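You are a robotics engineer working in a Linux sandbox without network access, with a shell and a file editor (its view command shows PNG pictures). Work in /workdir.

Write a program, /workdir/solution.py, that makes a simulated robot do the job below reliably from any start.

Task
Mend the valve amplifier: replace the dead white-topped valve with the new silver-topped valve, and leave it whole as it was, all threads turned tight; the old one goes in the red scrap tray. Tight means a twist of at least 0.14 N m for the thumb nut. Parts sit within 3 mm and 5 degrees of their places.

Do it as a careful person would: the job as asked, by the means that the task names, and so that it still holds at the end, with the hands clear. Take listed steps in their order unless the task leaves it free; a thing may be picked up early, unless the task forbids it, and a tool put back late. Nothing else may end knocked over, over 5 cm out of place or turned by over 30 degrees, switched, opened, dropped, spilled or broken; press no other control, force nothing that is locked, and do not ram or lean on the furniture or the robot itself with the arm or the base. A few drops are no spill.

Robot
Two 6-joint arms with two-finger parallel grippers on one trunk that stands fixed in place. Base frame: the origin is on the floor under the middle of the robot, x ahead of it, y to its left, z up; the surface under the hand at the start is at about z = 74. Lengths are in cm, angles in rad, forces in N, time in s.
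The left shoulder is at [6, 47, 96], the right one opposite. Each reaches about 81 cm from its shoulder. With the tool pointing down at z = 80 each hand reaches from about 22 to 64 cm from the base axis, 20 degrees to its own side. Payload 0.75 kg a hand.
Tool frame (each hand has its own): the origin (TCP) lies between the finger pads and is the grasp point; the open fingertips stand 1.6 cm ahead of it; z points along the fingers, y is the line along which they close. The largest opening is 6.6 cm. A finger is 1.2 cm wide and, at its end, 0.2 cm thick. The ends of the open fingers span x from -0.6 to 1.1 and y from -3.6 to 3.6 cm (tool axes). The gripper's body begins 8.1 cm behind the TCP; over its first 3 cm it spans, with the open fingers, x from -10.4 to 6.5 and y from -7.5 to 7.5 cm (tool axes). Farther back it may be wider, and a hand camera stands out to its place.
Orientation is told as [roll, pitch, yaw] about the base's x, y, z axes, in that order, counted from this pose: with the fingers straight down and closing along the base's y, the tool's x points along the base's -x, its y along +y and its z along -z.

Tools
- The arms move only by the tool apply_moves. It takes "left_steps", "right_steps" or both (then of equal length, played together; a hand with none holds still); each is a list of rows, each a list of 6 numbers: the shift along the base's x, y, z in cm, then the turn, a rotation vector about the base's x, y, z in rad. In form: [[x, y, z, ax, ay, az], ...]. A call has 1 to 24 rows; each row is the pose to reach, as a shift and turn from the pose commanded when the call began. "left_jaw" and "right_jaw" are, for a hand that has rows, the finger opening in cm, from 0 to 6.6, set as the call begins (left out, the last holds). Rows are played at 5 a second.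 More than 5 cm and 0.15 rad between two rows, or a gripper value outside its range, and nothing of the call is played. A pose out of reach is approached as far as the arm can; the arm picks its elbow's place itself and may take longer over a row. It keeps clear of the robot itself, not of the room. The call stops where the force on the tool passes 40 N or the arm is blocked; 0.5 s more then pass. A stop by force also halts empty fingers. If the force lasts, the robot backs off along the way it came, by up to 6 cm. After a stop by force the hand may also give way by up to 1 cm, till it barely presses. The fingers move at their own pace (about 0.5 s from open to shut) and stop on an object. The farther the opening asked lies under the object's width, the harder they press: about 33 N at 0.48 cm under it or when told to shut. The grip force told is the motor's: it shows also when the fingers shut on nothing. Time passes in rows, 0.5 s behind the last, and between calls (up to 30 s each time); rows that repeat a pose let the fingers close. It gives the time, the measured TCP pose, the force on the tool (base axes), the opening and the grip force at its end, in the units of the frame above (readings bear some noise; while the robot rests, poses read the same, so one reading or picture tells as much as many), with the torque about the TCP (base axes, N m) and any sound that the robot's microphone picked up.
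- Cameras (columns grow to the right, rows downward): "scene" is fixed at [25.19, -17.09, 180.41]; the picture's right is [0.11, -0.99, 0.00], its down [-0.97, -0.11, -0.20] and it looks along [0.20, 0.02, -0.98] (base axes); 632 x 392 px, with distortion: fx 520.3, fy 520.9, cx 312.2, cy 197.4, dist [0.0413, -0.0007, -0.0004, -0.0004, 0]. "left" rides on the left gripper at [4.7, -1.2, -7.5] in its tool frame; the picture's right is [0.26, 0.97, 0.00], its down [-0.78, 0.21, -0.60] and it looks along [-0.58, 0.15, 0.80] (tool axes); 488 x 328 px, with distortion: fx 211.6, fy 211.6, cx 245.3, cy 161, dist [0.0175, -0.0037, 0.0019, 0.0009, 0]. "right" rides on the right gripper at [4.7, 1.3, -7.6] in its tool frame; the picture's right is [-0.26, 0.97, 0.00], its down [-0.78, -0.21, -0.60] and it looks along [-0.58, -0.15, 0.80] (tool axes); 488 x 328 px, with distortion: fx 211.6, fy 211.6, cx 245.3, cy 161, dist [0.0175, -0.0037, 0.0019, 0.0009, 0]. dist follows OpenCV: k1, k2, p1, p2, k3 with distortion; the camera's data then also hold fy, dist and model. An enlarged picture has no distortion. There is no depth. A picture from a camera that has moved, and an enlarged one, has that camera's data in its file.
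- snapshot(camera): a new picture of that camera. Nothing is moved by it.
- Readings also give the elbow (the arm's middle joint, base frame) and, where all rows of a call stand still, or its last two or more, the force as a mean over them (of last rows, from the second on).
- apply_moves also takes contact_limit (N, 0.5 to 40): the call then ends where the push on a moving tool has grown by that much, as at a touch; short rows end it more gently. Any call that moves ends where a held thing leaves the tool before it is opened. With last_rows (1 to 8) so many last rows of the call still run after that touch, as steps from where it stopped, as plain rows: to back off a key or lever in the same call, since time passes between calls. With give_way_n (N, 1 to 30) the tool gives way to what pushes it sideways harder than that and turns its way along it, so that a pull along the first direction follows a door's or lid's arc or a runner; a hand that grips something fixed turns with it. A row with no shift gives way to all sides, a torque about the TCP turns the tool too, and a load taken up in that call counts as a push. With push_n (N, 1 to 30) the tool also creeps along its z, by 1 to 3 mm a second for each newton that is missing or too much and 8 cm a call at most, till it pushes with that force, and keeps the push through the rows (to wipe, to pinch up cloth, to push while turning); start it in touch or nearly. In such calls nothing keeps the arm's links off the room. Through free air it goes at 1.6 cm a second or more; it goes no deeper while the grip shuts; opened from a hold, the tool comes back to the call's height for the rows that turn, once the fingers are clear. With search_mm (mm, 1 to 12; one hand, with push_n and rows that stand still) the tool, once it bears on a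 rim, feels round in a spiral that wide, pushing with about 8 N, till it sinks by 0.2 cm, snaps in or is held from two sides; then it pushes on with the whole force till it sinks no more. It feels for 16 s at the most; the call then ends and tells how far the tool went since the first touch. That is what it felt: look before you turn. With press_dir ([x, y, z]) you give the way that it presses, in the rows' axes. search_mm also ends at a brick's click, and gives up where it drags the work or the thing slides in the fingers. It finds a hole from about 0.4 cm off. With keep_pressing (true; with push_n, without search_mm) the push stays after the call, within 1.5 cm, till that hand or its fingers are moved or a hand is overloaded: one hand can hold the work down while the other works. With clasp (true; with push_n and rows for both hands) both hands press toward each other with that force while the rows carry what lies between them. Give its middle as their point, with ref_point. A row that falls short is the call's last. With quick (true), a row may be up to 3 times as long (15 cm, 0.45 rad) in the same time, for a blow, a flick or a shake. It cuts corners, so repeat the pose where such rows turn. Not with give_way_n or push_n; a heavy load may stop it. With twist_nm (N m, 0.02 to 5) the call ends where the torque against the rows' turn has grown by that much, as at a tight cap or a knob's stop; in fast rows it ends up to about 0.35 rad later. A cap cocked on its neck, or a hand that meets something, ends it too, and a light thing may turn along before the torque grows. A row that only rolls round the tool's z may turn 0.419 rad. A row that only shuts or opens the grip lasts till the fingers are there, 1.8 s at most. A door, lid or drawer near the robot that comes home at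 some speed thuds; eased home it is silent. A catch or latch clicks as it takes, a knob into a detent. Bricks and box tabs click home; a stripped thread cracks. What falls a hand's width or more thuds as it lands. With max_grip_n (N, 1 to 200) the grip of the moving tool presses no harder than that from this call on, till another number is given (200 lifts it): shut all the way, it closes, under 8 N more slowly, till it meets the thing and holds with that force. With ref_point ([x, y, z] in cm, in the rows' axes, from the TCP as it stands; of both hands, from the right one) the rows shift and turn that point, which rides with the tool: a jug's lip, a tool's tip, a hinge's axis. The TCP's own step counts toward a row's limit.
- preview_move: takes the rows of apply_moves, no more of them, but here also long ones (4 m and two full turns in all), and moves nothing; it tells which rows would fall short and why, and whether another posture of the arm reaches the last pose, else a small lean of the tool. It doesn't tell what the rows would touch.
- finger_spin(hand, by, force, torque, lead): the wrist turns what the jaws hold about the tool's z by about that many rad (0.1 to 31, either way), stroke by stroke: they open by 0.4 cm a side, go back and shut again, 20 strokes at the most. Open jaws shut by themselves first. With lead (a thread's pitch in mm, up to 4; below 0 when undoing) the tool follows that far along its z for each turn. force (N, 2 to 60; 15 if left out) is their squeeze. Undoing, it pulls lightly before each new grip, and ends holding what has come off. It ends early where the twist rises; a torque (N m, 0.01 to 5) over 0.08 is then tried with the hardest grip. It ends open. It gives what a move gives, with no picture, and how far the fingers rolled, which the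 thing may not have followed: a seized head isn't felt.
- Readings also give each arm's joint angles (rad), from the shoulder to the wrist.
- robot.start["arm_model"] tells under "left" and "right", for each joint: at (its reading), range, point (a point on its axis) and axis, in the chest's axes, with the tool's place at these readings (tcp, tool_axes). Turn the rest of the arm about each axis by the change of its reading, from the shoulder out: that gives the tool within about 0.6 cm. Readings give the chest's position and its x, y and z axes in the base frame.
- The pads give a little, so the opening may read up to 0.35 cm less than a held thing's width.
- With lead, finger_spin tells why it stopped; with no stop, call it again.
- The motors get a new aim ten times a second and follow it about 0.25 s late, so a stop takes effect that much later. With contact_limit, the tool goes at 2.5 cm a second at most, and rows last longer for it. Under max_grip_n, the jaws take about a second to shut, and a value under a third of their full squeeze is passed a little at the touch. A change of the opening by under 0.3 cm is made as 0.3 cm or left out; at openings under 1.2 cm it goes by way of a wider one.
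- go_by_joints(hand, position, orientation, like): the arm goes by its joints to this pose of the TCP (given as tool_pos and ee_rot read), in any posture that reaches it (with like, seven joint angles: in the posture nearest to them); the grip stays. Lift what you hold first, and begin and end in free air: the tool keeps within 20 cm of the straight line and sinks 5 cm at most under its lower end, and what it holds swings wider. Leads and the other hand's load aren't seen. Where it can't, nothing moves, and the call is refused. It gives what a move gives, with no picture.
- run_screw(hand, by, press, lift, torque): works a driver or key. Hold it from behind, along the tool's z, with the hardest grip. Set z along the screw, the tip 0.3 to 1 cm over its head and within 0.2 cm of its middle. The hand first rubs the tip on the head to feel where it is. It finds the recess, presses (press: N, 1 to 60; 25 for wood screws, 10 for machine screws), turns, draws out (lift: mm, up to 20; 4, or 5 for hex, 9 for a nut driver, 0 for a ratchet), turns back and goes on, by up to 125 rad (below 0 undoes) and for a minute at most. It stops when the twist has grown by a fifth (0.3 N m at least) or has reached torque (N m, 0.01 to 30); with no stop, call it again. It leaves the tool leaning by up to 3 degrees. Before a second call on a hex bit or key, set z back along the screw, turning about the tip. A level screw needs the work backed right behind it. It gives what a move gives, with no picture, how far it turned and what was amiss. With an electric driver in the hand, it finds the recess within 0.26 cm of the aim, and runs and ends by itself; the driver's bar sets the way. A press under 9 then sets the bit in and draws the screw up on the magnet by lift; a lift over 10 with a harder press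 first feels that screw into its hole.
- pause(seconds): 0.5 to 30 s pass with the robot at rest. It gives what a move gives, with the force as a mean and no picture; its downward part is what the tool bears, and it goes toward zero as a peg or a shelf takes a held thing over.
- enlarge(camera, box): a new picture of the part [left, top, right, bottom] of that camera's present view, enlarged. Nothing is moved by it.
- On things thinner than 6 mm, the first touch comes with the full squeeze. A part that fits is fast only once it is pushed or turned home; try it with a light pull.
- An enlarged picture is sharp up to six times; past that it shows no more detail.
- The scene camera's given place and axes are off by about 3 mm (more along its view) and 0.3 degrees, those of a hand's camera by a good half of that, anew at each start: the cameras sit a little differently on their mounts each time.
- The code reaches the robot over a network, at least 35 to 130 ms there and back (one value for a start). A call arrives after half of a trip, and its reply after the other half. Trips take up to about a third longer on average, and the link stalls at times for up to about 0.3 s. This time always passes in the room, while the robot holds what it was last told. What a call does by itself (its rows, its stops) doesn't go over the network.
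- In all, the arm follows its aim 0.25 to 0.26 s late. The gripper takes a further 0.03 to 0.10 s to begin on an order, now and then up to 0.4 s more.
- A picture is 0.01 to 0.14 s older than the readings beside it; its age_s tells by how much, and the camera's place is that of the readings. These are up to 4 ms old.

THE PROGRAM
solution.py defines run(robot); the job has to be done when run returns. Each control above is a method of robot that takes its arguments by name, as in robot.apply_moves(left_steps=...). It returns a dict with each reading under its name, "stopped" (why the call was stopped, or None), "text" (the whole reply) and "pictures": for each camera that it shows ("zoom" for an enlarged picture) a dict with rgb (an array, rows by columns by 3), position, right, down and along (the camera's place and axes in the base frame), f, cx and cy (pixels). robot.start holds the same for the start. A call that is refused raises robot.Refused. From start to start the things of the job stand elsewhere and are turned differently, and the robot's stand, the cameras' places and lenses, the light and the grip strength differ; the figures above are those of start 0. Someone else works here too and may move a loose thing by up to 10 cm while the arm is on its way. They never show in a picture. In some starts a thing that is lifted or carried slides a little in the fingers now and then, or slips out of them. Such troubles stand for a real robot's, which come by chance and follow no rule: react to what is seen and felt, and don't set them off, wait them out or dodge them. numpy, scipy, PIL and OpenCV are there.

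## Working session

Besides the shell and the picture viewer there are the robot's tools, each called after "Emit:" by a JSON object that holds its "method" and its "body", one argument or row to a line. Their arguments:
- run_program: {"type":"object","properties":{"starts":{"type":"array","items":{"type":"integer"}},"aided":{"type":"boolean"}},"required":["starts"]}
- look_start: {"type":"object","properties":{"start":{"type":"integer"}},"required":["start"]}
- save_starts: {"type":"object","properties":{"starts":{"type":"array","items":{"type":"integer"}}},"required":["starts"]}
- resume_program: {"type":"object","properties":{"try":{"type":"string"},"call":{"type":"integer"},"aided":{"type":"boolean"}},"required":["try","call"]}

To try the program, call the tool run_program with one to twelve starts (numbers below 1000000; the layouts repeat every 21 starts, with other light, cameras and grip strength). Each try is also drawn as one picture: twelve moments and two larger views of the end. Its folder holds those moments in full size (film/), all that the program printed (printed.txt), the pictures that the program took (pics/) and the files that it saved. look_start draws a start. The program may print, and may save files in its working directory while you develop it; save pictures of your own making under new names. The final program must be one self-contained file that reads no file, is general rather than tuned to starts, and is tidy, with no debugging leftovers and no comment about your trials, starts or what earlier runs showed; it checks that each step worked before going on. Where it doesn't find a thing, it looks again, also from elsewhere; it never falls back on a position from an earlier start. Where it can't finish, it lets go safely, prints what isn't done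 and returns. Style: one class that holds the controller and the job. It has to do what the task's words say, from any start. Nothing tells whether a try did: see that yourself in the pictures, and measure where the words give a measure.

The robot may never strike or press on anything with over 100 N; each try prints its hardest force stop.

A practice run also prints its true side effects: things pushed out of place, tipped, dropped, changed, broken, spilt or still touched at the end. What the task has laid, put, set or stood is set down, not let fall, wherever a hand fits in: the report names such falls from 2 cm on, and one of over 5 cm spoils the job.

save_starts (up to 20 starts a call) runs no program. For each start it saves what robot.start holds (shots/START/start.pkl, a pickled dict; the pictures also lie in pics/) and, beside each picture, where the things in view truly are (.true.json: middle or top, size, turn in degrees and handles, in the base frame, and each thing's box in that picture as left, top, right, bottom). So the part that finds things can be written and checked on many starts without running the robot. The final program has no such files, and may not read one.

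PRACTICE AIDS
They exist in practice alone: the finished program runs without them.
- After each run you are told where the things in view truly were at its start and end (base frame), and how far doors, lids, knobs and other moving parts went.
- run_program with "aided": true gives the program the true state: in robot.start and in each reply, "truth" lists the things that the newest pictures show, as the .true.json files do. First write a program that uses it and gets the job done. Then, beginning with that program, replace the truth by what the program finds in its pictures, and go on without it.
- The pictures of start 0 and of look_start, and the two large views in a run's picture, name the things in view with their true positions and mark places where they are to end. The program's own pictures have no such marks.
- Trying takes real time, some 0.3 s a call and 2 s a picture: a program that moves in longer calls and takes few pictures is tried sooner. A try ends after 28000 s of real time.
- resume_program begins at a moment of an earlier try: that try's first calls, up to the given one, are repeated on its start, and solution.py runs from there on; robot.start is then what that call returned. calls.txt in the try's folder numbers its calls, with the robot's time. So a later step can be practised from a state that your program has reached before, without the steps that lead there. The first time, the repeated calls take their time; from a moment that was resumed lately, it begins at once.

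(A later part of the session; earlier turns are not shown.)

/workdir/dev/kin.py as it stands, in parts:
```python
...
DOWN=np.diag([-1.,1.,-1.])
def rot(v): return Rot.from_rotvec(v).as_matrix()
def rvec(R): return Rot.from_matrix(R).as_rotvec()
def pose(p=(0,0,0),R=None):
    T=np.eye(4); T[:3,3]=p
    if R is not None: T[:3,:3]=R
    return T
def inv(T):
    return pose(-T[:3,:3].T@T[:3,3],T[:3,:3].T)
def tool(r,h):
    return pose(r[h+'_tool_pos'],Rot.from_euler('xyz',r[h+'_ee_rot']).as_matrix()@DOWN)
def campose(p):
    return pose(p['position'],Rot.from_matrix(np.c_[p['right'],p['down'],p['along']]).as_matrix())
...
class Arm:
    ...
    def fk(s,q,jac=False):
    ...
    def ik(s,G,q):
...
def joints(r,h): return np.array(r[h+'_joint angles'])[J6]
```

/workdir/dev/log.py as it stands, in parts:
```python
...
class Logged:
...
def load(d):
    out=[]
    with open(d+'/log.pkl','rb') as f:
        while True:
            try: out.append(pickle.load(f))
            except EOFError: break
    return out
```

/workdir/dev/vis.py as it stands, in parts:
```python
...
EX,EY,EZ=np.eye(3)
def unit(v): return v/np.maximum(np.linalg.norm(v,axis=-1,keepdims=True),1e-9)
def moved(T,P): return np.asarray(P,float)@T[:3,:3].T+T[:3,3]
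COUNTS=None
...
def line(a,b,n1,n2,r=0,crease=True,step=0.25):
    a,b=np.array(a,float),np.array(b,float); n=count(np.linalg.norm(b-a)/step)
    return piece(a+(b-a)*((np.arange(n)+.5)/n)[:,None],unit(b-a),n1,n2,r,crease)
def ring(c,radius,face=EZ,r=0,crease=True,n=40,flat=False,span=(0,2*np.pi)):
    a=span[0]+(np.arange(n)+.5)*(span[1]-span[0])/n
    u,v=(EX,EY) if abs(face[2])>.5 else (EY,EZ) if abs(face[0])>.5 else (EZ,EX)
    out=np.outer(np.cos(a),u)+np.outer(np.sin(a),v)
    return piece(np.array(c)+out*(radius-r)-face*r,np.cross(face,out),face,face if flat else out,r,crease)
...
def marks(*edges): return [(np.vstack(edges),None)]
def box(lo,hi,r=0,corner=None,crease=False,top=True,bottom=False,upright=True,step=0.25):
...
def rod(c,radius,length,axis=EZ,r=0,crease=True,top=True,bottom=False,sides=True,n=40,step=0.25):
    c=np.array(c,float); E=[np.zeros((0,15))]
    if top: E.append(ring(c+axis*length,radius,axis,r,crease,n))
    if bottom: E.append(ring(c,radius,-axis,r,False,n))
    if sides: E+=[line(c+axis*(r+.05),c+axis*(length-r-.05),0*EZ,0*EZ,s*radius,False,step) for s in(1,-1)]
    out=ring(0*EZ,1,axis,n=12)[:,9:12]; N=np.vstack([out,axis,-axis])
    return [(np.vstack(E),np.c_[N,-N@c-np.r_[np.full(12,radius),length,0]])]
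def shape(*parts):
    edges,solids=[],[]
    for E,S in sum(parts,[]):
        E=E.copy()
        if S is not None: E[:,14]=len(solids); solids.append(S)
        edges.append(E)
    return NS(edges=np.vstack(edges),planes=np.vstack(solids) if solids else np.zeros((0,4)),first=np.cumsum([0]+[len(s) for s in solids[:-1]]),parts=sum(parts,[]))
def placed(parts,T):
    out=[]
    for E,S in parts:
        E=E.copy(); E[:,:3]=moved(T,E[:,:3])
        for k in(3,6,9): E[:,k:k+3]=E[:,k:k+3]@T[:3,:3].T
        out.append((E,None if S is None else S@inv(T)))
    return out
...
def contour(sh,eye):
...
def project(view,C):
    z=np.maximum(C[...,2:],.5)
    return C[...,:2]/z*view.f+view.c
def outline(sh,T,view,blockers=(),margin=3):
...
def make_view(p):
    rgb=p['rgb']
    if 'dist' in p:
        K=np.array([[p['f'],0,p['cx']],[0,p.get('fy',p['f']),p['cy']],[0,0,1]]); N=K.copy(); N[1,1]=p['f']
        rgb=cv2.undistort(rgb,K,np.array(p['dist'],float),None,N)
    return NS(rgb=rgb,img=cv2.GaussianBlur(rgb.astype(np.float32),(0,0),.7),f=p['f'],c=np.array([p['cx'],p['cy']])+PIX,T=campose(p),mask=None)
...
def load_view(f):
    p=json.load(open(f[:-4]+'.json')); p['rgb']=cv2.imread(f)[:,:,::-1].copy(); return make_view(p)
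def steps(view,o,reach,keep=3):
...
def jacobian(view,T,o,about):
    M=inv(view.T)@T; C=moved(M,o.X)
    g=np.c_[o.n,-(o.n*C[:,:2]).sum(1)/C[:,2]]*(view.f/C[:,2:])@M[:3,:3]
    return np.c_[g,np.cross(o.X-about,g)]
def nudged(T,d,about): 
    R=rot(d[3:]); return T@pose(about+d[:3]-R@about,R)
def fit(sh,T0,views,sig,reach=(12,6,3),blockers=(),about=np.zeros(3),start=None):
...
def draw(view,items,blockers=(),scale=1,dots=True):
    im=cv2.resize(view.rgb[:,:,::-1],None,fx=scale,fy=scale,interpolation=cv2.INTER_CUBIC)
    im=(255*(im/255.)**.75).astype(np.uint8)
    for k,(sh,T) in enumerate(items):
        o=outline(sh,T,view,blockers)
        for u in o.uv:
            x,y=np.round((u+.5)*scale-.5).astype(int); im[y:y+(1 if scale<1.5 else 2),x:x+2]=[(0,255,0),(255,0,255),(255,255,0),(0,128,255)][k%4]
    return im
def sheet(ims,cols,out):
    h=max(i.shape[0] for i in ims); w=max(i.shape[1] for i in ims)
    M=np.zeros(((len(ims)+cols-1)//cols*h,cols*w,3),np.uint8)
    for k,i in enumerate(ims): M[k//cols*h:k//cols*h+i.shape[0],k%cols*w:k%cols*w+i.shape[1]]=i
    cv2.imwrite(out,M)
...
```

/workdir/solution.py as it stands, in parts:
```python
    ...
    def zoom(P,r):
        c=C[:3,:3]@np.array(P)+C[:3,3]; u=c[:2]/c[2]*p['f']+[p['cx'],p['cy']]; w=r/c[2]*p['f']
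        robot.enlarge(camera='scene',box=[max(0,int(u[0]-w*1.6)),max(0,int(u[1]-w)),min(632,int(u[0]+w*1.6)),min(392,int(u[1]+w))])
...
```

```bash
cd /workdir; cat >> dev/vis.py <<'E'
def edge_maps(view,blur):
    if not hasattr(view,'maps'): view.maps={}
    if blur not in view.maps:
        img=cv2.GaussianBlur(view.img,(0,0),.8)
        gx,gy=cv2.Sobel(img,cv2.CV_32F,1,0)/4,cv2.Sobel(img,cv2.CV_32F,0,1)/4
        xx,xy,yy=(gx*gx).sum(2),(gx*gy).sum(2),(gy*gy).sum(2)
        p=(xx+yy)/(8+.05*np.linalg.norm(img,axis=2))**2; p=p/(1+p)
        ang=.5*np.arctan2(2*xy,xx-yy); maps=[]
        for k in range(12):
            m=(p*np.cos(ang-k*np.pi/12)**24).astype(np.float32)
            near=cv2.GaussianBlur(cv2.dilate(m,np.ones((int(blur)|1,)*2,np.uint8)),(0,0),blur*.6)
            maps.append(np.pad(near-.7*cv2.GaussianBlur(near,(0,0),blur*2.5),1))
        view.maps[blur]=np.array(maps)
    return view.maps[blur]
def search(sh,T0,view,spread,blockers=(),about=np.zeros(3),blurs=(7,4,2),tries=3000,keep=4,seed=0):
    """spread: 6 x k matrix; its columns are the one-sigma ways in which the pose may be off."""
    o=outline(sh,T0,view,blockers,margin=-40 if getattr(view,'mask',None) is None else 3)
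    if len(o.i)<12: return [T0]
    rng=np.random.default_rng(seed); pick=rng.permutation(len(o.i))[:220]
    X=(o.X[pick]-about).astype(np.float32); M=inv(view.T)@T0
    ang=np.arctan2(o.n[pick,1],o.n[pick,0]); h,w=view.img.shape[:2]
    Z=rng.normal(size=(tries,spread.shape[1])); step=.35
    for blur in np.repeat(blurs,2):
        D=Z@spread.T; R=(M[:3,:3]@rot(D[:,3:])).astype(np.float32)
        C=X@R.transpose(0,2,1)+moved(M,about+D[:,:3])[:,None].astype(np.float32)
        uv=project(view,C); roll=(D[:,3:]@M[2,:3])[:,None]
        k=np.round((ang+roll)*12/np.pi).astype(int)%12
        s=edge_maps(view,blur)[k,np.clip(uv[...,1]+1.5,0,h+1).astype(int),np.clip(uv[...,0]+1.5,0,w+1).astype(int)].mean(1)-.003*(Z*Z).sum(1)
        order=np.argsort(-s); best=Z[order[:60]]; top=uv[order[:60]]
        Z=np.vstack([best,best[rng.integers(0,60,tries//3)]+rng.normal(size=(tries//3,Z.shape[1]))*step*rng.uniform(.2,1,(tries//3,1))]); step*=.7
    out=[]
    for i in range(60):
        if len(out)<keep and all(np.abs(top[i]-top[j]).mean()>2 for j in out): out.append(i)
    return [nudged(T0,spread@best[i],about) for i in out]
def spread_about(T0,pivot,sp,sr,about=np.zeros(3)):
    c=moved(inv(T0),pivot)-about
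    return np.vstack([np.r_[np.eye(3)*sp,np.cross(c,np.eye(3))*sr].T,np.r_[np.zeros((3,3)),np.eye(3)*sr].T])
E
cat > dev/model.py <<'E'
from vis import *
import os
P0=dict(dx0=-4,dx1=9.5,dy=13,dz=3.6,dr=.25,pz0=.5,pz1=3.3,pz1y=12.7,px=-4.03,
 lx0=5.4,lx1=7.9,ly0=3.45,ly1=11,lz=9,rx0=5.4,rx1=7.9,ry0=-11.4,ry1=-5.35,rz=8,
 cx=6.8,cy=-.8,cr=1.2,cz=9,kz=2,k1=6.24,k2=1.76,kr=.9,kl=1.1,cw=2.8,cl=9,ct=13.5,cb=3.7,crr=.1,ccr=.4,nr=1.1,nh=.25,nz=14.9,ny=7.8,
 bx=0,by=-22.2,bw=2.4,bl=2.55,bz=2,fl=3.85,fz=.4,hr=1.1,br=.1,bc=.4,bf=2.4)
if os.path.exists('/workdir/dev/P.json'): P0.update(json.load(open('/workdir/dev/P.json')))
def chassis(p):
    p=NS(**p)
    return (box([p.dx0,-p.dy,0],[p.dx1,p.dy,p.dz],p.dr)
     +marks(line([p.px,-12.5,p.pz1],[p.px,12.5,p.pz1],-EX,-EX),*[line([p.px,y,.7],[p.px,y,3.1],-EX,-EX) for y in(-p.pz1y,p.pz1y)])
     +box([p.lx0,p.ly0,p.dz],[p.lx1,p.ly1,p.lz])+box([p.rx0,p.ry0,p.dz],[p.rx1,p.ry1,p.rz])
     +[(np.zeros((0,15)),box(lo,hi)[0][1]) for lo,hi in (([4.2,4.3,3.6],[9.1,10.2,p.lz-.5]),([4.2,-10.8,3.6],[9.1,-5.9,p.rz-.5]))]
     +rod([p.cx,p.cy,p.dz],p.cr,p.cz-p.dz,r=.05,n=24)
     +rod([p.dx0,p.k1,p.kz],p.kr,p.kl,-EX,r=.08,crease=False,n=20)+rod([p.dx0,p.k2,p.kz],p.kr,p.kl,-EX,r=.08,crease=False,n=20))
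def cage(p):
    p=NS(**p)
    return box([-p.cw,-p.cl,p.cb],[p.cw,p.cl,p.ct],p.crr,p.ccr,bottom=True)
def nut(p,c):
    p=NS(**p); c=np.array(c,float)
    return rod(c,p.nr,p.nz-13.5,r=.05,bottom=True,step=.15)+marks(ring(c+[0,0,p.nz-13.5],p.nh,flat=True,n=16))
def block(p):
    p=NS(**p)
    return placed(box([-p.bw,-p.bl,p.fz],[p.bw,p.bl,p.bz],p.br,p.bc)+box([-p.bf,-p.fl,0],[p.bf,p.fl,p.fz],.05,upright=False)+marks(ring([0,0,p.bz],p.hr,flat=True)),pose([p.bx,p.by,0]))
def whole(p): return shape(chassis(p),cage(p),nut(p,[0,p['ny'],13.5]),nut(p,[0,-p['ny'],13.5]),block(p))
def finger_mask(view,h):
    import numpy as np
    polys=[[(0,200),(60,178),(178,124),(190,143),(162,328),(0,328)],[(312,88),(488,90),(488,328),(430,320),(312,112)]]
    m=np.zeros(view.img.shape[:2],np.uint8)
    for q in polys:
        q=(np.array(q)-[245.9,161.4])/213.2*view.f+view.c
        cv2.fillPoly(m,[q.astype(np.int32)],1)
    view.mask=cv2.dilate(m,np.ones((9,9),np.uint8))
E
cat > dev/bundle.py <<'E'
import vis
from vis import *
def bundle(build,p,names,groups,rounds=(6,4,3,3),prior=.3):
    """groups: list of NS(views,T,key,blockers); build(p,key)->shape"""
    p=dict(p)
    for R in rounds:
        Hs=np.eye(len(names))/prior**2; bs=np.zeros(len(names)); sc=[]; cache={}
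        for g in groups:
            if g.key not in cache:
                vis.COUNTS=[0]; sh=build(p,g.key); alts=[]
                for n in names:
                    vis.COUNTS[0]=0; alts.append(build({**p,n:p[n]+.01},g.key))
                vis.COUNTS=None; cache[g.key]=sh,alts
            sh,alts=cache[g.key]
            f=fit(sh,g.T,g.views,getattr(g,'sig',[3,3,3,.2,.2,.2]),reach=(R,R),blockers=getattr(g,'blockers',())); g.T=f.T; g.score=f.score; sc.append((f.score,f.rms))
            A=[];B=[];r=[];w=[]
            for v in g.views:
                o=outline(sh,g.T,v,getattr(g,'blockers',()))
                if not len(o.i): continue
                at,pw=steps(v,o,R); s=max(.8,R*.35); like=pw*np.exp(-.5*(at/s)**2); ww=like/(like.sum(1,keepdims=True)+.08)
                M=inv(v.T)@g.T; eye=inv(M)[:3,3]
                B.append(np.array([((project(v,moved(M,contour(a,eye)[0][o.i]))-o.uv)*o.n).sum(1)/.01 for a in alts]).T)
                A.append(jacobian(v,g.T,o,np.zeros(3))); w.append(ww.sum(1)); r.append((ww*at).sum(1)/np.maximum(ww.sum(1),1e-9))
            if not A: continue
            A,B,r,w=np.vstack(A),np.vstack(B),np.concatenate(r),np.concatenate(w)/4
            Haa=A.T@(A*w[:,None])+np.diag(1/np.array(getattr(g,'sig',[3,3,3,.2,.2,.2]))**2); Hab=A.T@(B*w[:,None])
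            K=np.linalg.solve(Haa,Hab)
            Hs+=B.T@(B*w[:,None])-Hab.T@K; bs+=B.T@(w*r)-K.T@(A.T@(w*r))
        d=np.linalg.solve(Hs,bs); sd=np.sqrt(np.diag(np.linalg.inv(Hs)))
        for n,x in zip(names,d): p[n]+=x
        print(R,np.mean(sc,0).round(3),np.abs(d).max().round(3))
    print(' '.join(f'{n}={p[n]:.3f}({s*1000:.0f})' for n,s in zip(names,sd)))
    return p
E
cat > /tmp/a.py <<'E'
import sys; sys.path.insert(0,'/workdir/dev')
from model import *; from bundle import *
import glob,time,pickle
np.set_printoptions(precision=2,suppress=True,linewidth=200)
sh=whole(P0); G=[]
for st,o in [(6,(45.7,-5)),(8,(45.7,-10)),(14,(45.7,-5)),(15,(50.7,-15))]:
    vs=[load_view(f'runs/007_start{st}/pics/00{k}_zoom.png') for k in (3,4,5,6)]
    T0=pose([*o,74]); f=fit(sh,T0,vs[:1],[.4,.4,.4,.005,.005,.005],reach=(14,8,4)); f=fit(sh,f.T,vs,[.4,.4,.4,.005,.005,.005],reach=(10,6,4))
    print(st,f.score,f.T[:3,3]-T0[:3,3],np.degrees(rvec(f.T[:3,:3]))); G.append(NS(views=vs,T=f.T,key=0))
fs=sorted(glob.glob('runs/006_start0/pics/*zoom.png'))
for a,b in zip(fs[::2],fs[1::2]):
    vs=[load_view(a),load_view(b)]
    for v in vs: finger_mask(v,'right')
    T0=pose([45.7,-15,74]); t=time.time()
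    c=search(sh,T0,vs[0],spread_about(T0,vs[0].T[:3,3],.8,.045))
    f=max((fit(sh,T0,vs[:1],[3,3,3,.1,.1,.1],reach=(6,4,3),start=x) for x in c),key=lambda f:f.score)
    f=fit(sh,f.T,vs,[3,3,3,.1,.1,.1],reach=(6,3))
    E=T0@inv(f.T); Ct=E@vs[0].T
    print(a[-12:],round(f.score,2),'cam err',Ct[:3,3]-vs[0].T[:3,3],np.degrees(rvec(E[:3,:3])),round(time.time()-t,2))
    G.append(NS(views=vs,T=f.T,key=0))
pickle.dump(G,open('/tmp/G1.pkl','wb'))
sheet([draw(g.views[0],[(sh,g.T)]) for g in G[4:13]],3,'/tmp/a.png')
E
python3 /tmp/a.py
```

```text
6 0.6944907516333689 [ 0.34 -0.19  0.38] [-0.19 -0.56  0.1 ]
8 0.5321781096786827 [ 0.25  1.28 -0.64] [ 0.32 -0.51  0.51]
14 0.5566988845391206 [ 0.05  0.14 -0.41] [ 0.53 -0.4   0.2 ]
15 0.536113145527458 [ 0.53  0.16 -0.25] [ 0.12 -0.38 -0.28]
032_zoom.png 0.64 cam err [-0.46  0.09  0.1 ] [ 2.08 -1.63  1.44] 0.66
038_zoom.png 0.7 cam err [-0.49  0.25  0.2 ] [ 2.06 -1.28  0.81] 0.65
043_zoom.png 0.7 cam err [-0.23  0.25  0.22] [ 2.36 -0.29  1.07] 0.63
049_zoom.png 0.74 cam err [-0.44  0.13  0.19] [ 2.58 -0.58  1.49] 0.63
055_zoom.png 0.65 cam err [-1.67  0.29 -0.53] [ 1.43 -1.89  1.39] 0.63
060_zoom.png 0.62 cam err [-2.08 -0.1  -2.35] [-0.26 -3.64  1.01] 0.62
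066_zoom.png 0.63 cam err [-0.43 -0.44  0.38] [ 1.38 -2.06  0.95] 0.67
072_zoom.png 0.62 cam err [-0.21 -0.2   0.2 ] [ 1.43 -2.36  0.87] 0.65
078_zoom.png 0.69 cam err [-0.16  0.07 -0.03] [ 2.28 -1.87  1.19] 0.64
084_zoom.png 0.72 cam err [-0.39 -0.04 -0.04] [ 2.88 -1.53  1.36] 0.67
089_zoom.png 0.69 cam err [-0.27  0.12 -0.06] [ 1.59 -1.25  1.36] 0.71
```

View /tmp/a.png

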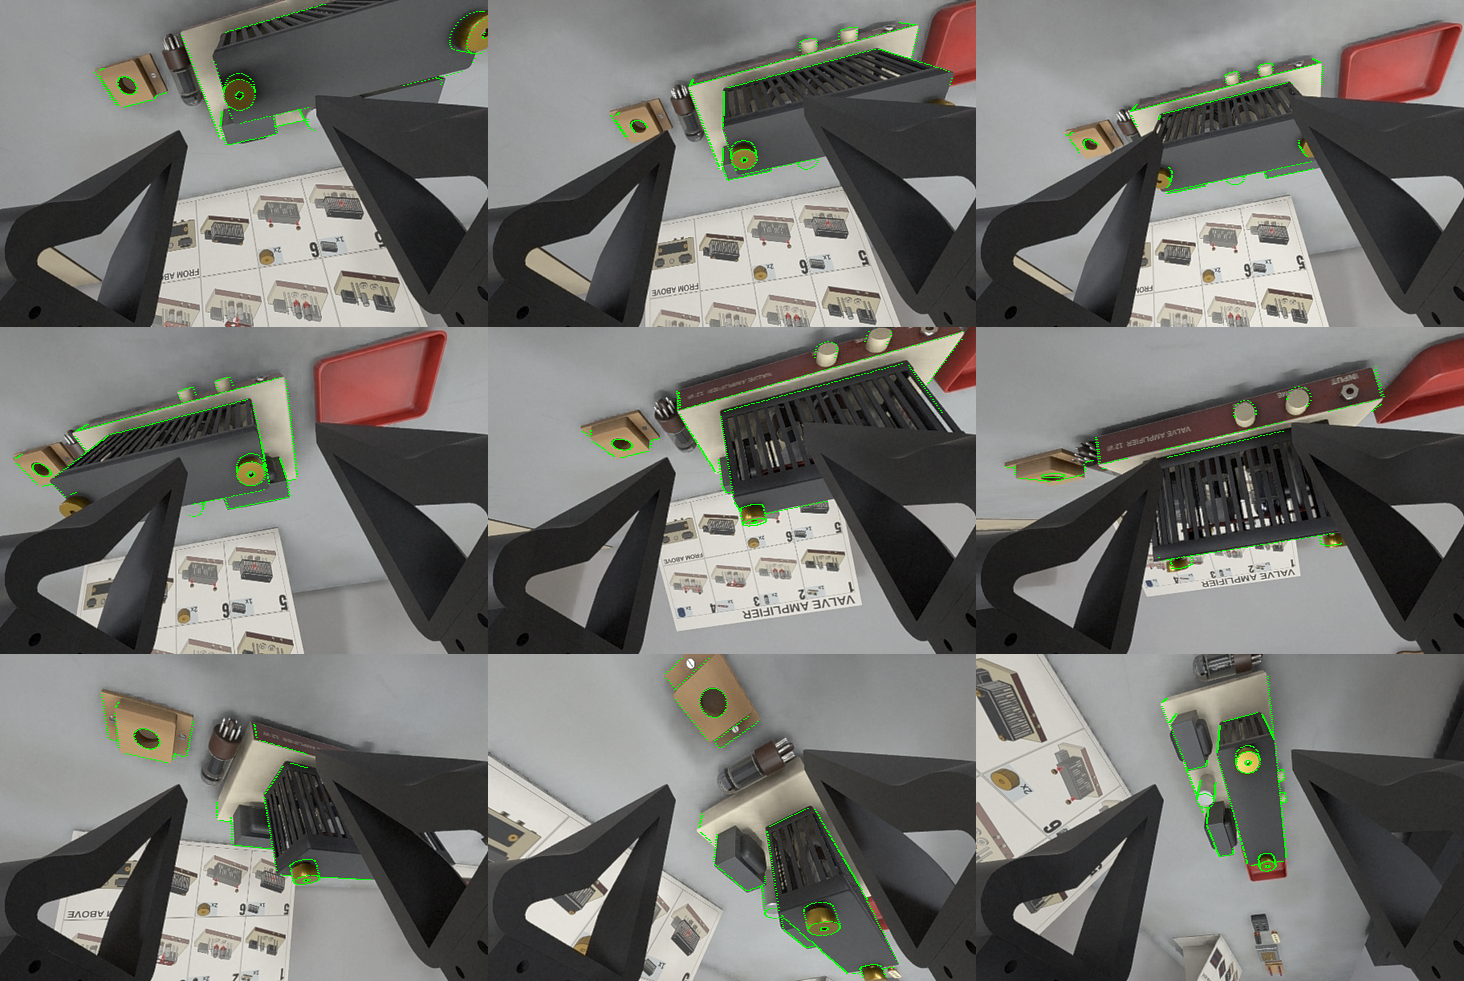

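```bash
cd /workdir; python3 - <<'E'
import re
s=open('dev/model.py').read()
s=s.replace("return rod(c,p.nr,p.nz-13.5,r=.05,bottom=True,step=.15)+","return rod(c+[0,0,p.nb],p.nr,p.nz-13.5-p.nb,r=.05,bottom=True,step=.15)+").replace("ny=7.8,","ny=7.8,nb=.5,")
open('dev/model.py','w').write(s)
E
cat > /tmp/b.py <<'E'
import sys; sys.path.insert(0,'/workdir/dev')
from model import *; from bundle import *
import glob,time,pickle
np.set_printoptions(precision=2,suppress=True,linewidth=200)
G=pickle.load(open('/tmp/G1.pkl','rb'))
names=[n for n in P0 if n not in('cl','ct','cw','pz0','ny','px')]
p=bundle(lambda p,k:whole(p),P0,names,G,rounds=(10,8,6,5,4,3,3,3))
json.dump(p,open('dev/P.json','w'))
pickle.dump(G,open('/tmp/G1.pkl','wb'))
sh=whole(p)
sheet([draw(g.views[k],[(sh,g.T)],scale=s) for g,k,s in [(G[1],1,1),(G[2],1,1),(G[4],1,1.25),(G[11],1,1.25),(G[8],1,1.25),(G[14],1,1.25)]],2,'/tmp/a.png')
E
python3 /tmp/b.py
```

```text
10 [0.63 0.96] 0.312
8 [0.76 0.66] 0.185
6 [0.79 0.54] 0.058
5 [0.8  0.52] 0.047
4 [0.81 0.5 ] 0.024
3 [0.81 0.48] 0.08
3 [0.81 0.47] 0.017
3 [0.81 0.47] 0.007
dx0=-4.026(13) dx1=9.501(16) dy=12.989(11) dz=3.746(30) dr=0.308(47) pz1=3.638(24) pz1y=12.814(16) lx0=5.224(30) lx1=7.753(11) ly0=3.402(14) ly1=10.996(14) lz=9.433(25) rx0=5.220(18) rx1=7.749(11) ry0=-11.182(12) ry1=-5.218(11) rz=8.240(24) cx=6.806(11) cy=-0.785(10) cr=1.262(6) cz=8.513(26) kz=2.496(24) k1=6.200(13) k2=1.800(12) kr=0.839(7) kl=1.130(15) cb=3.626(300) crr=0.047(36) ccr=0.386(16) nr=1.071(3) nh=0.253(5) nz=14.907(22) nb=0.385(23) bx=-0.254(9) by=-22.011(14) bw=2.378(12) bl=2.376(12) bz=2.206(25) fl=3.790(13) fz=0.578(36) hr=1.098(5) br=0.014(32) bc=0.218(47) bf=2.390(15)
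```

View /tmp/a.png

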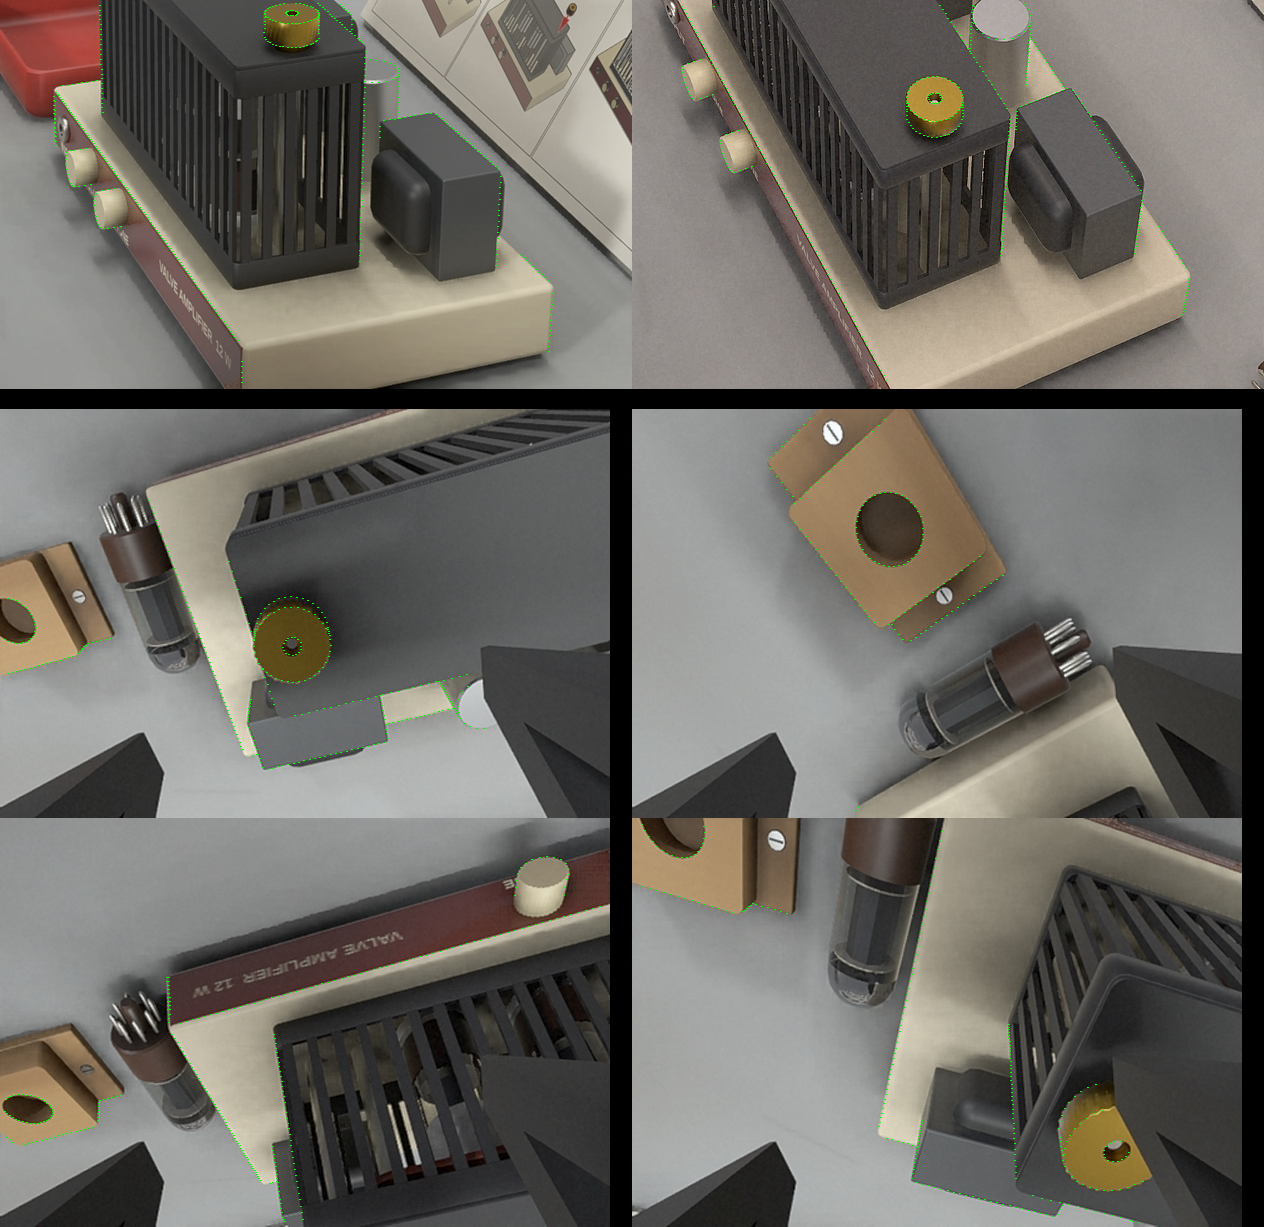

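```bash
cd /workdir; cat > /tmp/b.py <<'E'
import sys; sys.path.insert(0,'/workdir/dev')
from model import *; from bundle import *; from log import *
import glob,time,pickle
np.set_printoptions(precision=2,suppress=True,linewidth=200)
G=pickle.load(open('/tmp/G1.pkl','rb'))
P0['cb']=P0['dz']
names=[n for n in P0 if n not in('cl','ct','cw','pz0','ny','px')]
p=bundle(lambda p,k:whole(p),P0,names,G,rounds=(6,5,4,3,3))
json.dump(p,open('dev/P.json','w'))
pickle.dump(G,open('/tmp/G1.pkl','wb'))
L=load('runs/006_start0'); arm=Arm(L[0][3],'right')
rs=[L[i-2][3] for i in range(len(L)) if L[i][1]=='enlarge' and L[i-1][1]=='note']
for g,r in zip(G[4:],rs):
    T0=pose([45.7,-15,74]); E=T0@inv(g.T); Tr=tool(r,'right'); Tt=E@Tr; q=joints(r,'right')
    print(round(g.score,2),Tr[:3,3],Tt[:3,3]-Tr[:3,3],np.degrees(rvec(E[:3,:3])),q,np.degrees(arm.ik(Tt,q)-q))
E
python3 /tmp/b.py
```

```text
6 [0.81 0.47] 0.062
5 [0.81 0.49] 0.048
4 [0.81 0.48] 0.066
3 [0.81 0.47] 0.029
3 [0.82 0.46] 0.039
dx0=-4.024(13) dx1=9.517(15) dy=13.001(10) dz=3.798(28) dr=0.324(47) pz1=3.685(21) pz1y=12.818(16) lx0=5.239(28) lx1=7.762(11) ly0=3.403(14) ly1=11.003(14) lz=9.488(22) rx0=5.227(18) rx1=7.757(10) ry0=-11.192(11) ry1=-5.221(11) rz=8.295(20) cx=6.815(10) cy=-0.787(10) cr=1.264(6) cz=8.559(22) kz=2.540(22) k1=6.202(13) k2=1.799(12) kr=0.841(7) kl=1.129(15) cb=3.807(31) crr=-0.054(25) ccr=0.374(15) nr=1.071(3) nh=0.253(5) nz=14.964(17) nb=0.442(18) bx=-0.251(8) by=-22.028(13) bw=2.380(12) bl=2.379(12) bz=2.256(22) fl=3.793(13) fz=0.633(34) hr=1.099(5) br=0.013(32) bc=0.223(47) bf=2.391(15)
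0.78 [ 45.65 -22.88  95.76] [-0.21  0.43  0.28] [ 2.29 -1.45  1.  ] [0.55 0.4  1.36 0.   1.39 0.55] [ 0.09 -1.66  2.11  1.23 -2.94 -1.24]
0.85 [ 39.9  -22.93  95.83] [-0.26  0.53  0.29] [ 2.25 -1.23  0.87] [0.62 0.24 1.6  0.   1.31 0.62] [ 0.3  -1.37  1.44  1.14 -2.41 -1.01]
0.84 [ 37.95 -15.13  97.77] [-0.39  0.59  0.26] [ 2.55 -0.94  1.1 ] [0.78 0.34 1.38 0.   1.43 0.78] [ 0.28 -1.46  1.84  1.25 -2.77 -1.02]
0.83 [42.03 -7.32 95.09] [-0.37  0.6   0.25] [ 2.59 -0.82  1.39] [0.83 0.71 0.86 0.   1.6  0.83] [ 0.27 -1.91  2.97  1.13 -3.56 -1.26]
0.89 [ 35.87 -23.05  89.9 ] [-0.97  0.53  0.15] [1.62 0.08 1.33] [ 0.87  0.06  2.16 -0.61  0.69  1.3 ] [ 1.03 -1.41  1.59  0.71 -1.65  0.01]
0.86 [ 33.92 -14.97  83.98] [-1.3   0.05 -0.37] [-0.14  2.92  1.09] [ 1.17  0.38  2.11 -1.27  0.76  2.18] [ 0.75 -1.01  0.82  3.52 -1.73 -2.88]
0.79 [ 37.81 -31.06  88.  ] [-0.21  0.08  0.56] [ 1.36 -2.37 -0.06] [ 0.44  0.02  2.23  0.08  0.61 -0.22] [ 0.19 -2.08  1.98  0.49 -2.54 -0.28]
0.81 [ 44.81 -34.95  87.92] [-0.05  0.1   0.29] [ 2.04 -2.25  0.53] [ 0.3   0.31  1.78  0.    1.06 -0.9 ] [-0.5  -1.76  2.15  1.54 -3.16 -1.9 ]
0.81 [ 46.93 -26.98  99.88] [0.02 0.29 0.35] [ 2.53 -1.74  1.27] [ 0.46  0.35  1.3  -0.    1.5  -1.11] [-0.42 -1.63  1.82  1.6  -2.8  -1.8 ]
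0.81 [ 45.66 -19.01 100.25] [-0.1   0.39  0.11] [ 3.08 -1.21  1.18] [0.58 0.78 0.6  0.1  2.08 0.11] [-0.18 -2.83  4.68  1.39 -4.39 -1.54]
0.82 [ 46.12 -26.62  90.9 ] [-0.29  0.35  0.25] [ 2.05 -1.44  1.  ] [ 0.52  0.35  1.61 -0.13  1.12  0.07] [ 0.08 -1.72  2.28  1.15 -2.94 -1.1 ]
```

```bash
cd /workdir; cat > /tmp/b.py <<'E'
import sys; sys.path.insert(0,'/workdir/dev')
from model import *; from log import *
np.set_printoptions(precision=3,suppress=True,linewidth=200)
for st in (6,8,14,15):
    L=load(f'runs/007_start{st}'); s=L[0][3]
    for h in('right','left'): 
        M=inv(tool(s,h))@campose(s['pictures'][h]); print(h,M[:3,3],M[:3,:3].ravel())
L=load('runs/007_start6')
for i in range(len(L)):
    if L[i][1]=='apply_moves': print(L[i][3]['right_grip_width'],L[i][3]['right_gripper_force'])
s=L[0][3]; M=inv(tool(s,'right'))@campose(s['pictures']['right'])
def tri(obs):
    A=0;b=0
    for f,uv,dy in obs:
        v=load_view(f'runs/007_start6/pics/{f}_zoom.png'); v.T=M; d=ray(v,uv); Pm=np.eye(3)-np.outer(d,d); A=A+Pm; b=b+Pm@(M[:3,3]-[0,dy,0])
    return np.linalg.solve(A,b)
print(tri([('011',(110,171),-3.3),('015',(179,154),-1.5)]),tri([('011',(127,207),-3.3),('015',(194,190),-1.5)]))
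print(tri([('011',(386,101),3.3),('015',(305,121),1.5)]),tri([('011',(388,143),3.3),('015',(312,161),1.5)]))
ims=[]
for f in('010','014','019'):
    im=cv2.imread(f'runs/007_start6/pics/{f}_zoom.png'); im=(255*(im/255.)**.5).astype(np.uint8); im=cv2.resize(im,None,fx=2,fy=2)
    ims.append(im[120:])
sheet(ims,1,'/tmp/a.png')
E
python3 /tmp/b.py
```

```text
right [ 4.771  1.214 -7.498] [-0.254 -0.776 -0.578  0.967 -0.205 -0.151 -0.001 -0.597  0.802]
left [ 4.882 -1.28  -7.482] [ 0.257 -0.775 -0.577  0.966  0.206  0.155 -0.001 -0.597  0.802]
right [ 4.727  1.293 -7.54 ] [-0.256 -0.776 -0.577  0.967 -0.206 -0.152 -0.001 -0.597  0.803]
left [ 4.617 -1.243 -7.498] [ 0.256 -0.775 -0.577  0.967  0.205  0.154 -0.001 -0.598  0.802]
right [ 4.67   1.243 -7.572] [-0.257 -0.777 -0.575  0.966 -0.206 -0.153  0.    -0.595  0.804]
left [ 4.789 -1.282 -7.512] [ 0.255 -0.777 -0.576  0.967  0.205  0.151  0.001 -0.595  0.804]
right [ 4.661  1.206 -7.603] [-0.256 -0.777 -0.576  0.967 -0.206 -0.152 -0.001 -0.595  0.804]
left [ 4.803 -1.369 -7.507] [ 0.256 -0.776 -0.577  0.967  0.205  0.153 -0.    -0.597  0.802]
6.59 0.0
4.49 0.0
3.0 0.1
1.5 0.0
0.0 25.5
[0.949 0.039 1.902] [0.034 0.135 1.645]
[1.017 0.1   1.801] [-0.016  0.091  1.839]
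```

View /tmp/a.png

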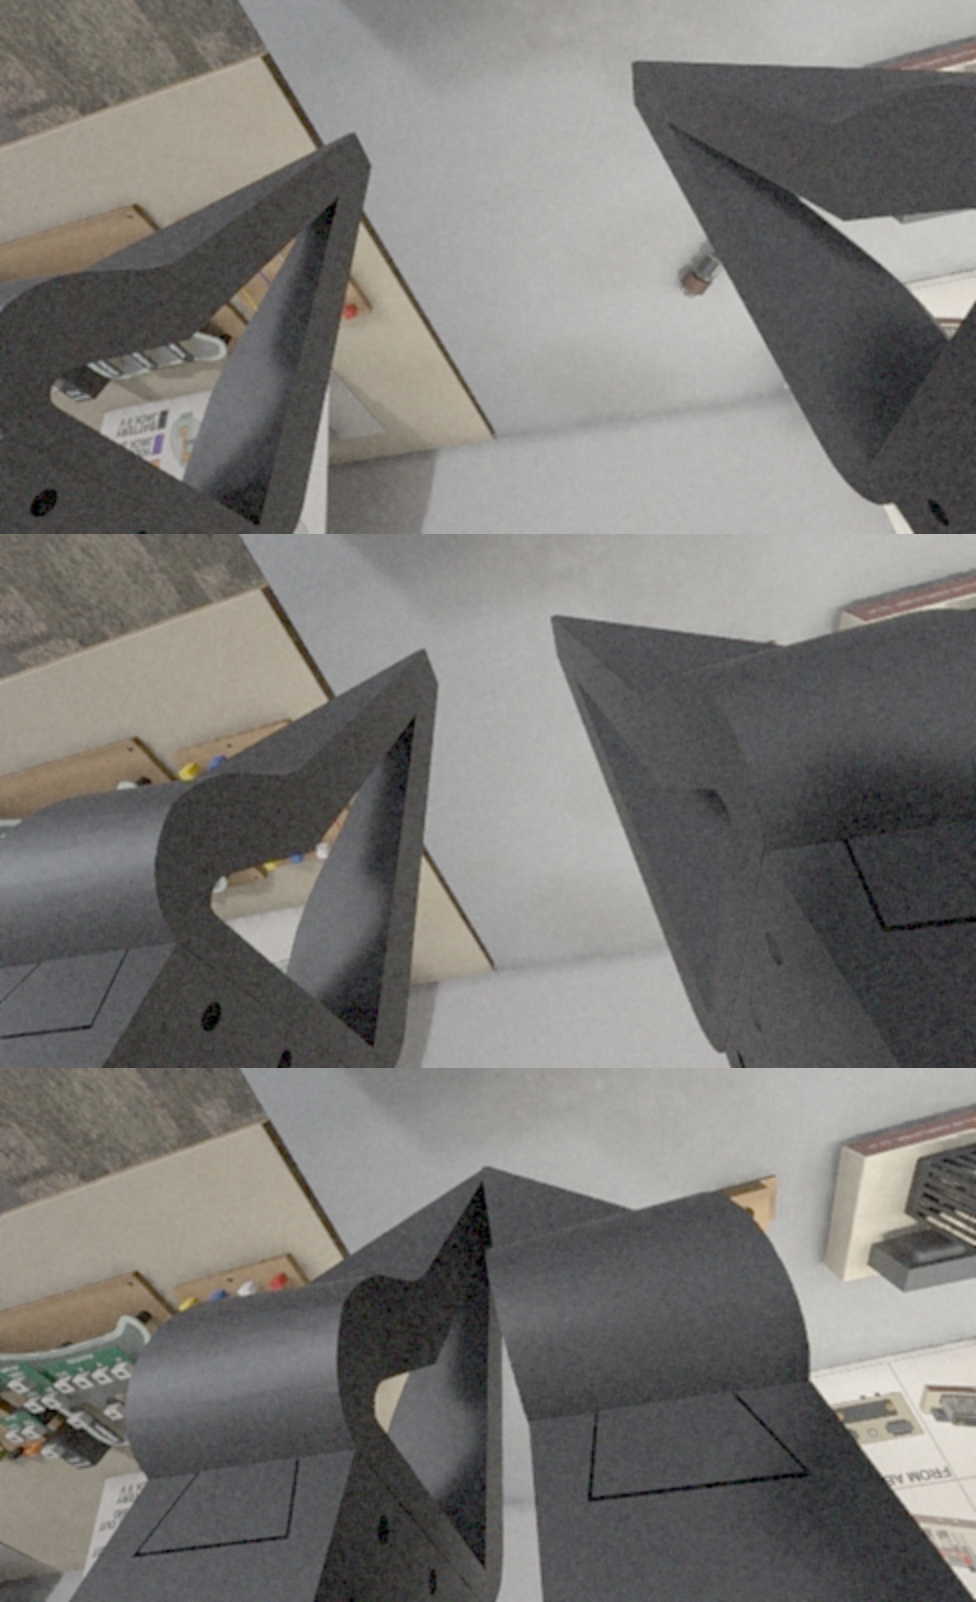

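```bash
cd /workdir; cat > /tmp/b.py <<'E'
import sys; sys.path.insert(0,'/workdir/dev')
from model import *; from log import *
import vis,pickle
np.set_printoptions(precision=3,suppress=True,linewidth=200)
F=dict(t0=0.,t1=1.0,tz=1.7,tz1=1.7,ty=0.,ax=-1.3,ay=0.,ox=1.0,oy=.15,bx=1.6,by=1.4)
def fing(p,w):
    p=NS(**p); E=[]
    for s in(1,-1):
        m=np.array([1,s,1]); o=np.array([0,s*w/2,0])
        a,b=np.array([p.t0,p.ty,p.tz]),np.array([p.t1,p.ty,p.tz1]); c=np.array([p.ax,p.ay,-2]); d,e=np.array([p.ox,p.oy,1.7]),np.array([p.bx,p.by,-.8])
        for u,v in((a+(b-a)*.1,b-(b-a)*.1),(a+(c-a)*.04,c),(d+(e-d)*.06,e)):
            E.append(line(u*m+o,v*m+o,unit(EX-EZ),unit(EX-EZ),step=.1))
    return shape(marks(*E))
G=[]
for st in range(20):
    s=pickle.load(open(f'shots/{st}/start.pkl','rb'))
    for h in('left','right'):
        v=make_view(s['pictures'][h]); v.T=inv(tool(s,h))@v.T; v.w=6.6; vs=[v]
        if h=='right' and st in(6,8,14,15):
            for f,w in(('010',6.6),('011',6.6),('014',3),('015',3)):
                u=load_view(f'runs/007_start{st}/pics/{f}_zoom.png'); u.T=v.T; u.w=w; vs.append(u)
        G.append(NS(views=vs,T=np.eye(4),st=st,h=h))
names=list(F); p=dict(F); W=np.diag(1/np.array([.1,.1,.1,.002,.002,.002])**2); about=np.array([4.7,0,-7.5])
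for R in (14,12,10,8,6,4,3,3,2,2):
    cache={}
    for w in(6.6,3):
        vis.COUNTS=[0]; sh=fing(p,w); alts=[]
        for n in names: vis.COUNTS[0]=0; alts.append(fing({**p,n:p[n]+.01},w))
        cache[w]=sh,alts
    Hs=np.eye(len(names))/.3**2; bs=np.zeros(len(names)); st=[]
    for g in G:
        A=[];B=[];r=[];wt=[]
        for v in g.views:
            sh,alts=cache[v.w]; o=outline(sh,g.T,v); at,pw=steps(v,o,R); like=pw*np.exp(-.5*(at/max(.8,R*.5))**2); ww=like/(like.sum(1,keepdims=True)+.08)
            M=inv(v.T)@g.T
            B.append(np.array([((project(v,moved(M,a.edges[o.i,:3]))-o.uv)*o.n).sum(1)/.01 for a in alts]).T)
            A.append(jacobian(v,g.T,o,about)); wt.append(ww.sum(1)); r.append((ww*at).sum(1)/np.maximum(ww.sum(1),1e-9))
        A,B,r,w=np.vstack(A),np.vstack(B),np.concatenate(r),np.concatenate(wt)
        off=np.r_[moved(g.T,about)-about,rvec(g.T[:3,:3])]
        Haa=A.T@(A*w[:,None])+W; Hab=A.T@(B*w[:,None]); ba=A.T@(w*r)-W@off; K=np.linalg.solve(Haa,Hab)
        Hs+=B.T@(B*w[:,None])-Hab.T@K; bs+=B.T@(w*r)-K.T@ba; st.append((np.linalg.solve(Haa,ba),K)); g.rms=np.sqrt((w*r*r).sum()/w.sum()); g.off=off
    d=np.linalg.solve(Hs,bs)
    for n,x in zip(names,d): p[n]+=x
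    for g,(a,K) in zip(G,st): g.T=nudged(g.T,a-K@d,about)
print({n:(round(float(p[n]),3),round(float(s),3)) for n,s in zip(names,np.sqrt(np.diag(np.linalg.inv(Hs))))})
O=np.array([g.off for g in G]); print(O[::2].mean(0),O[1::2].mean(0),O.std(0),np.array([g.rms for g in G]))
Tm=np.array([(inv(g.T)@g.views[0].T)[:3,3] for g in G]); Gm=np.array([g.views[0].T[:3,3] for g in G])
print(Tm[1::2].mean(0),Tm[1::2].std(0),Gm[1::2].mean(0),Gm[1::2].std(0),Tm[::2].mean(0),Gm[::2].mean(0))
g=G[13]
sheet([draw(v,[(cache[v.w][0],g.T)],scale=1.3) for v in g.views[1:]],2,'/tmp/a.png')
E
python3 /tmp/b.py
```

```text
{'t0': (-0.155, 0.017), 't1': (0.949, 0.3), 'tz': (1.674, 0.02), 'tz1': (1.657, 0.021), 'ty': (-0.007, 0.003), 'ax': (-1.462, 0.019), 'ay': (0.355, 0.005), 'ox': (0.798, 0.018), 'oy': (0.266, 0.027), 'bx': (1.316, 0.018), 'by': (1.308, 0.024)}
[ 0.028 -0.021 -0.029 -0.    -0.     0.001] [-0.028 -0.031  0.029  0.001  0.    -0.002] [0.153 0.144 0.186 0.002 0.001 0.004] [0.252 0.169 0.6   0.241 0.408 0.267 0.273 0.303 0.316 0.439 0.214 0.21  0.333 0.236 0.274 0.266 0.717 0.237 0.32  0.394 0.339 0.375 0.159 0.612 0.243 0.545 0.179 0.186 0.319 0.284 0.198 0.209 0.426
 0.351 0.327 0.103 0.288 0.529 0.14  0.354]
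[ 4.738  1.265 -7.593] [0.137 0.136 0.165] [ 4.713  1.236 -7.562] [0.032 0.027 0.022] [ 4.726 -1.237 -7.482] [ 4.754 -1.26  -7.512]
```

View /tmp/a.png

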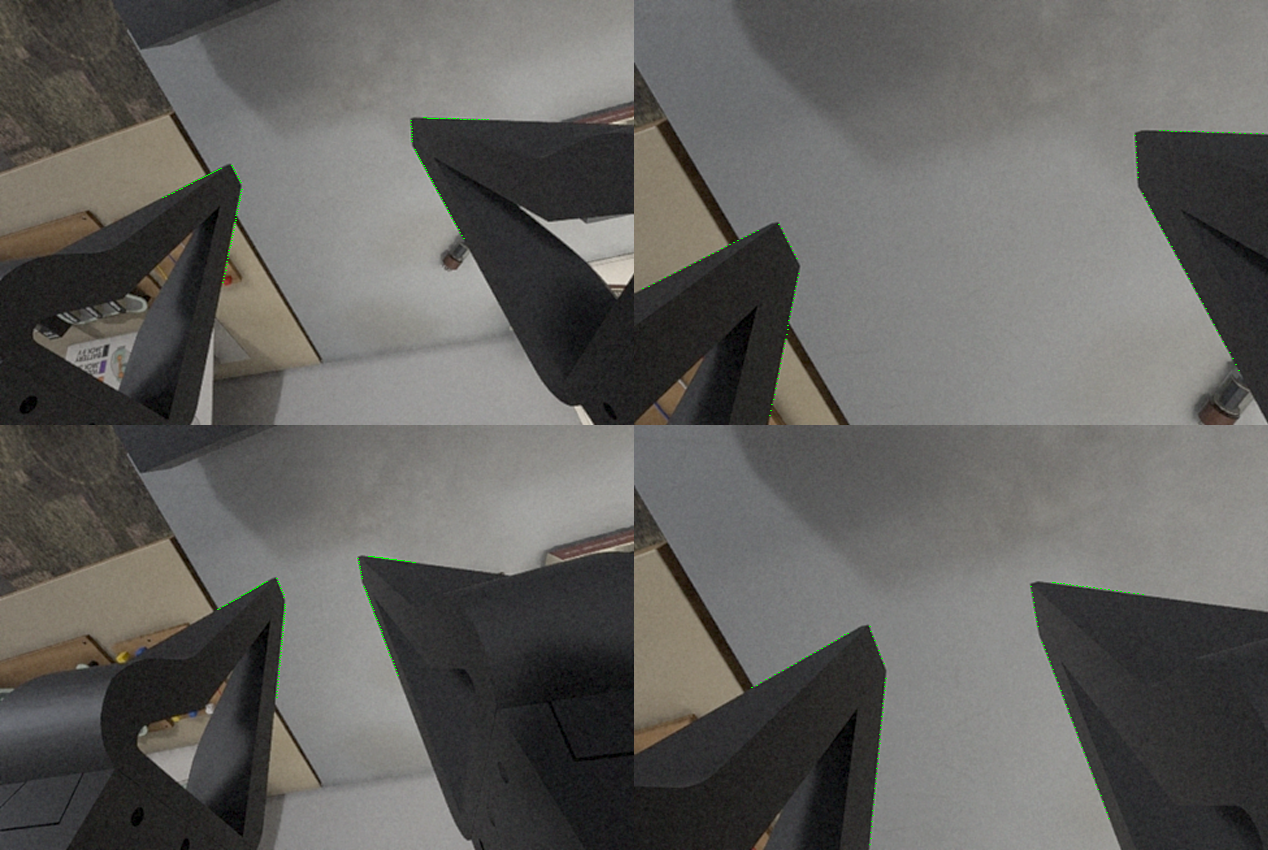

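```bash
cd /workdir; cat > solution.py <<'E'
import sys; sys.path.insert(0,'/workdir/dev')
from kin import *; from log import *
np.set_printoptions(precision=0,suppress=True,linewidth=200)
def run(robot):
    robot=Logged(robot)
    h='right'
    arm=Arm(robot.start,h)
    rng=np.random.default_rng(0)
    for P in ([45.7,-14,98],[35,-35,82]):
        cmd=pose(P,DOWN)
        r=robot.go_by_joints(hand=h,position=list(cmd[:3,3]),orientation=[0,0,0])
        q0=arm.ik(cmd,joints(r,h))
        def play(qs,**k):
            nonlocal cmd
            rows=[]
            for q in qs:
                G=arm.fk(q); rows.append(list(np.r_[G[:3,3]-cmd[:3,3],rvec(G[:3,:3]@cmd[:3,:3].T)]))
            r=robot.apply_moves(**{h+'_steps':rows},**k); cmd=G
            return (qs[-1]-joints(r,h))*1000
        print('slow ramps',P)
        a=0
        for b,n in [(.03,8),(.04,4),(.045,1),(.05,1),(0,12),(-.01,4),(-.015,1),(-.02,1),(.03,3),(-.02,3)]:
            print(b,n,play([q0+(a+(b-a)*(i+1)/n) for i in range(n)])); a=b
        B=np.array([5,15,9,5,8,5])/1000
        for per,hi,lo in [(1,2.2,.5),(2,1.7,.4),(2,1.3,.4)]:
            print('dither',per,hi,lo)
            for t in range(5):
                s=rng.choice([-1,1],6)
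                play([q0+s*.03]*2+[q0])
                n=22//per
                e=play([q0+B*(-1)**i*a for i,a in enumerate(np.linspace(hi,lo,n)) for _ in range(per)]+[q0])
                print(s,e)
        r=robot.pause(seconds=20); print((q0-joints(r,h))*1000)
E
```

```text
(no output)
```

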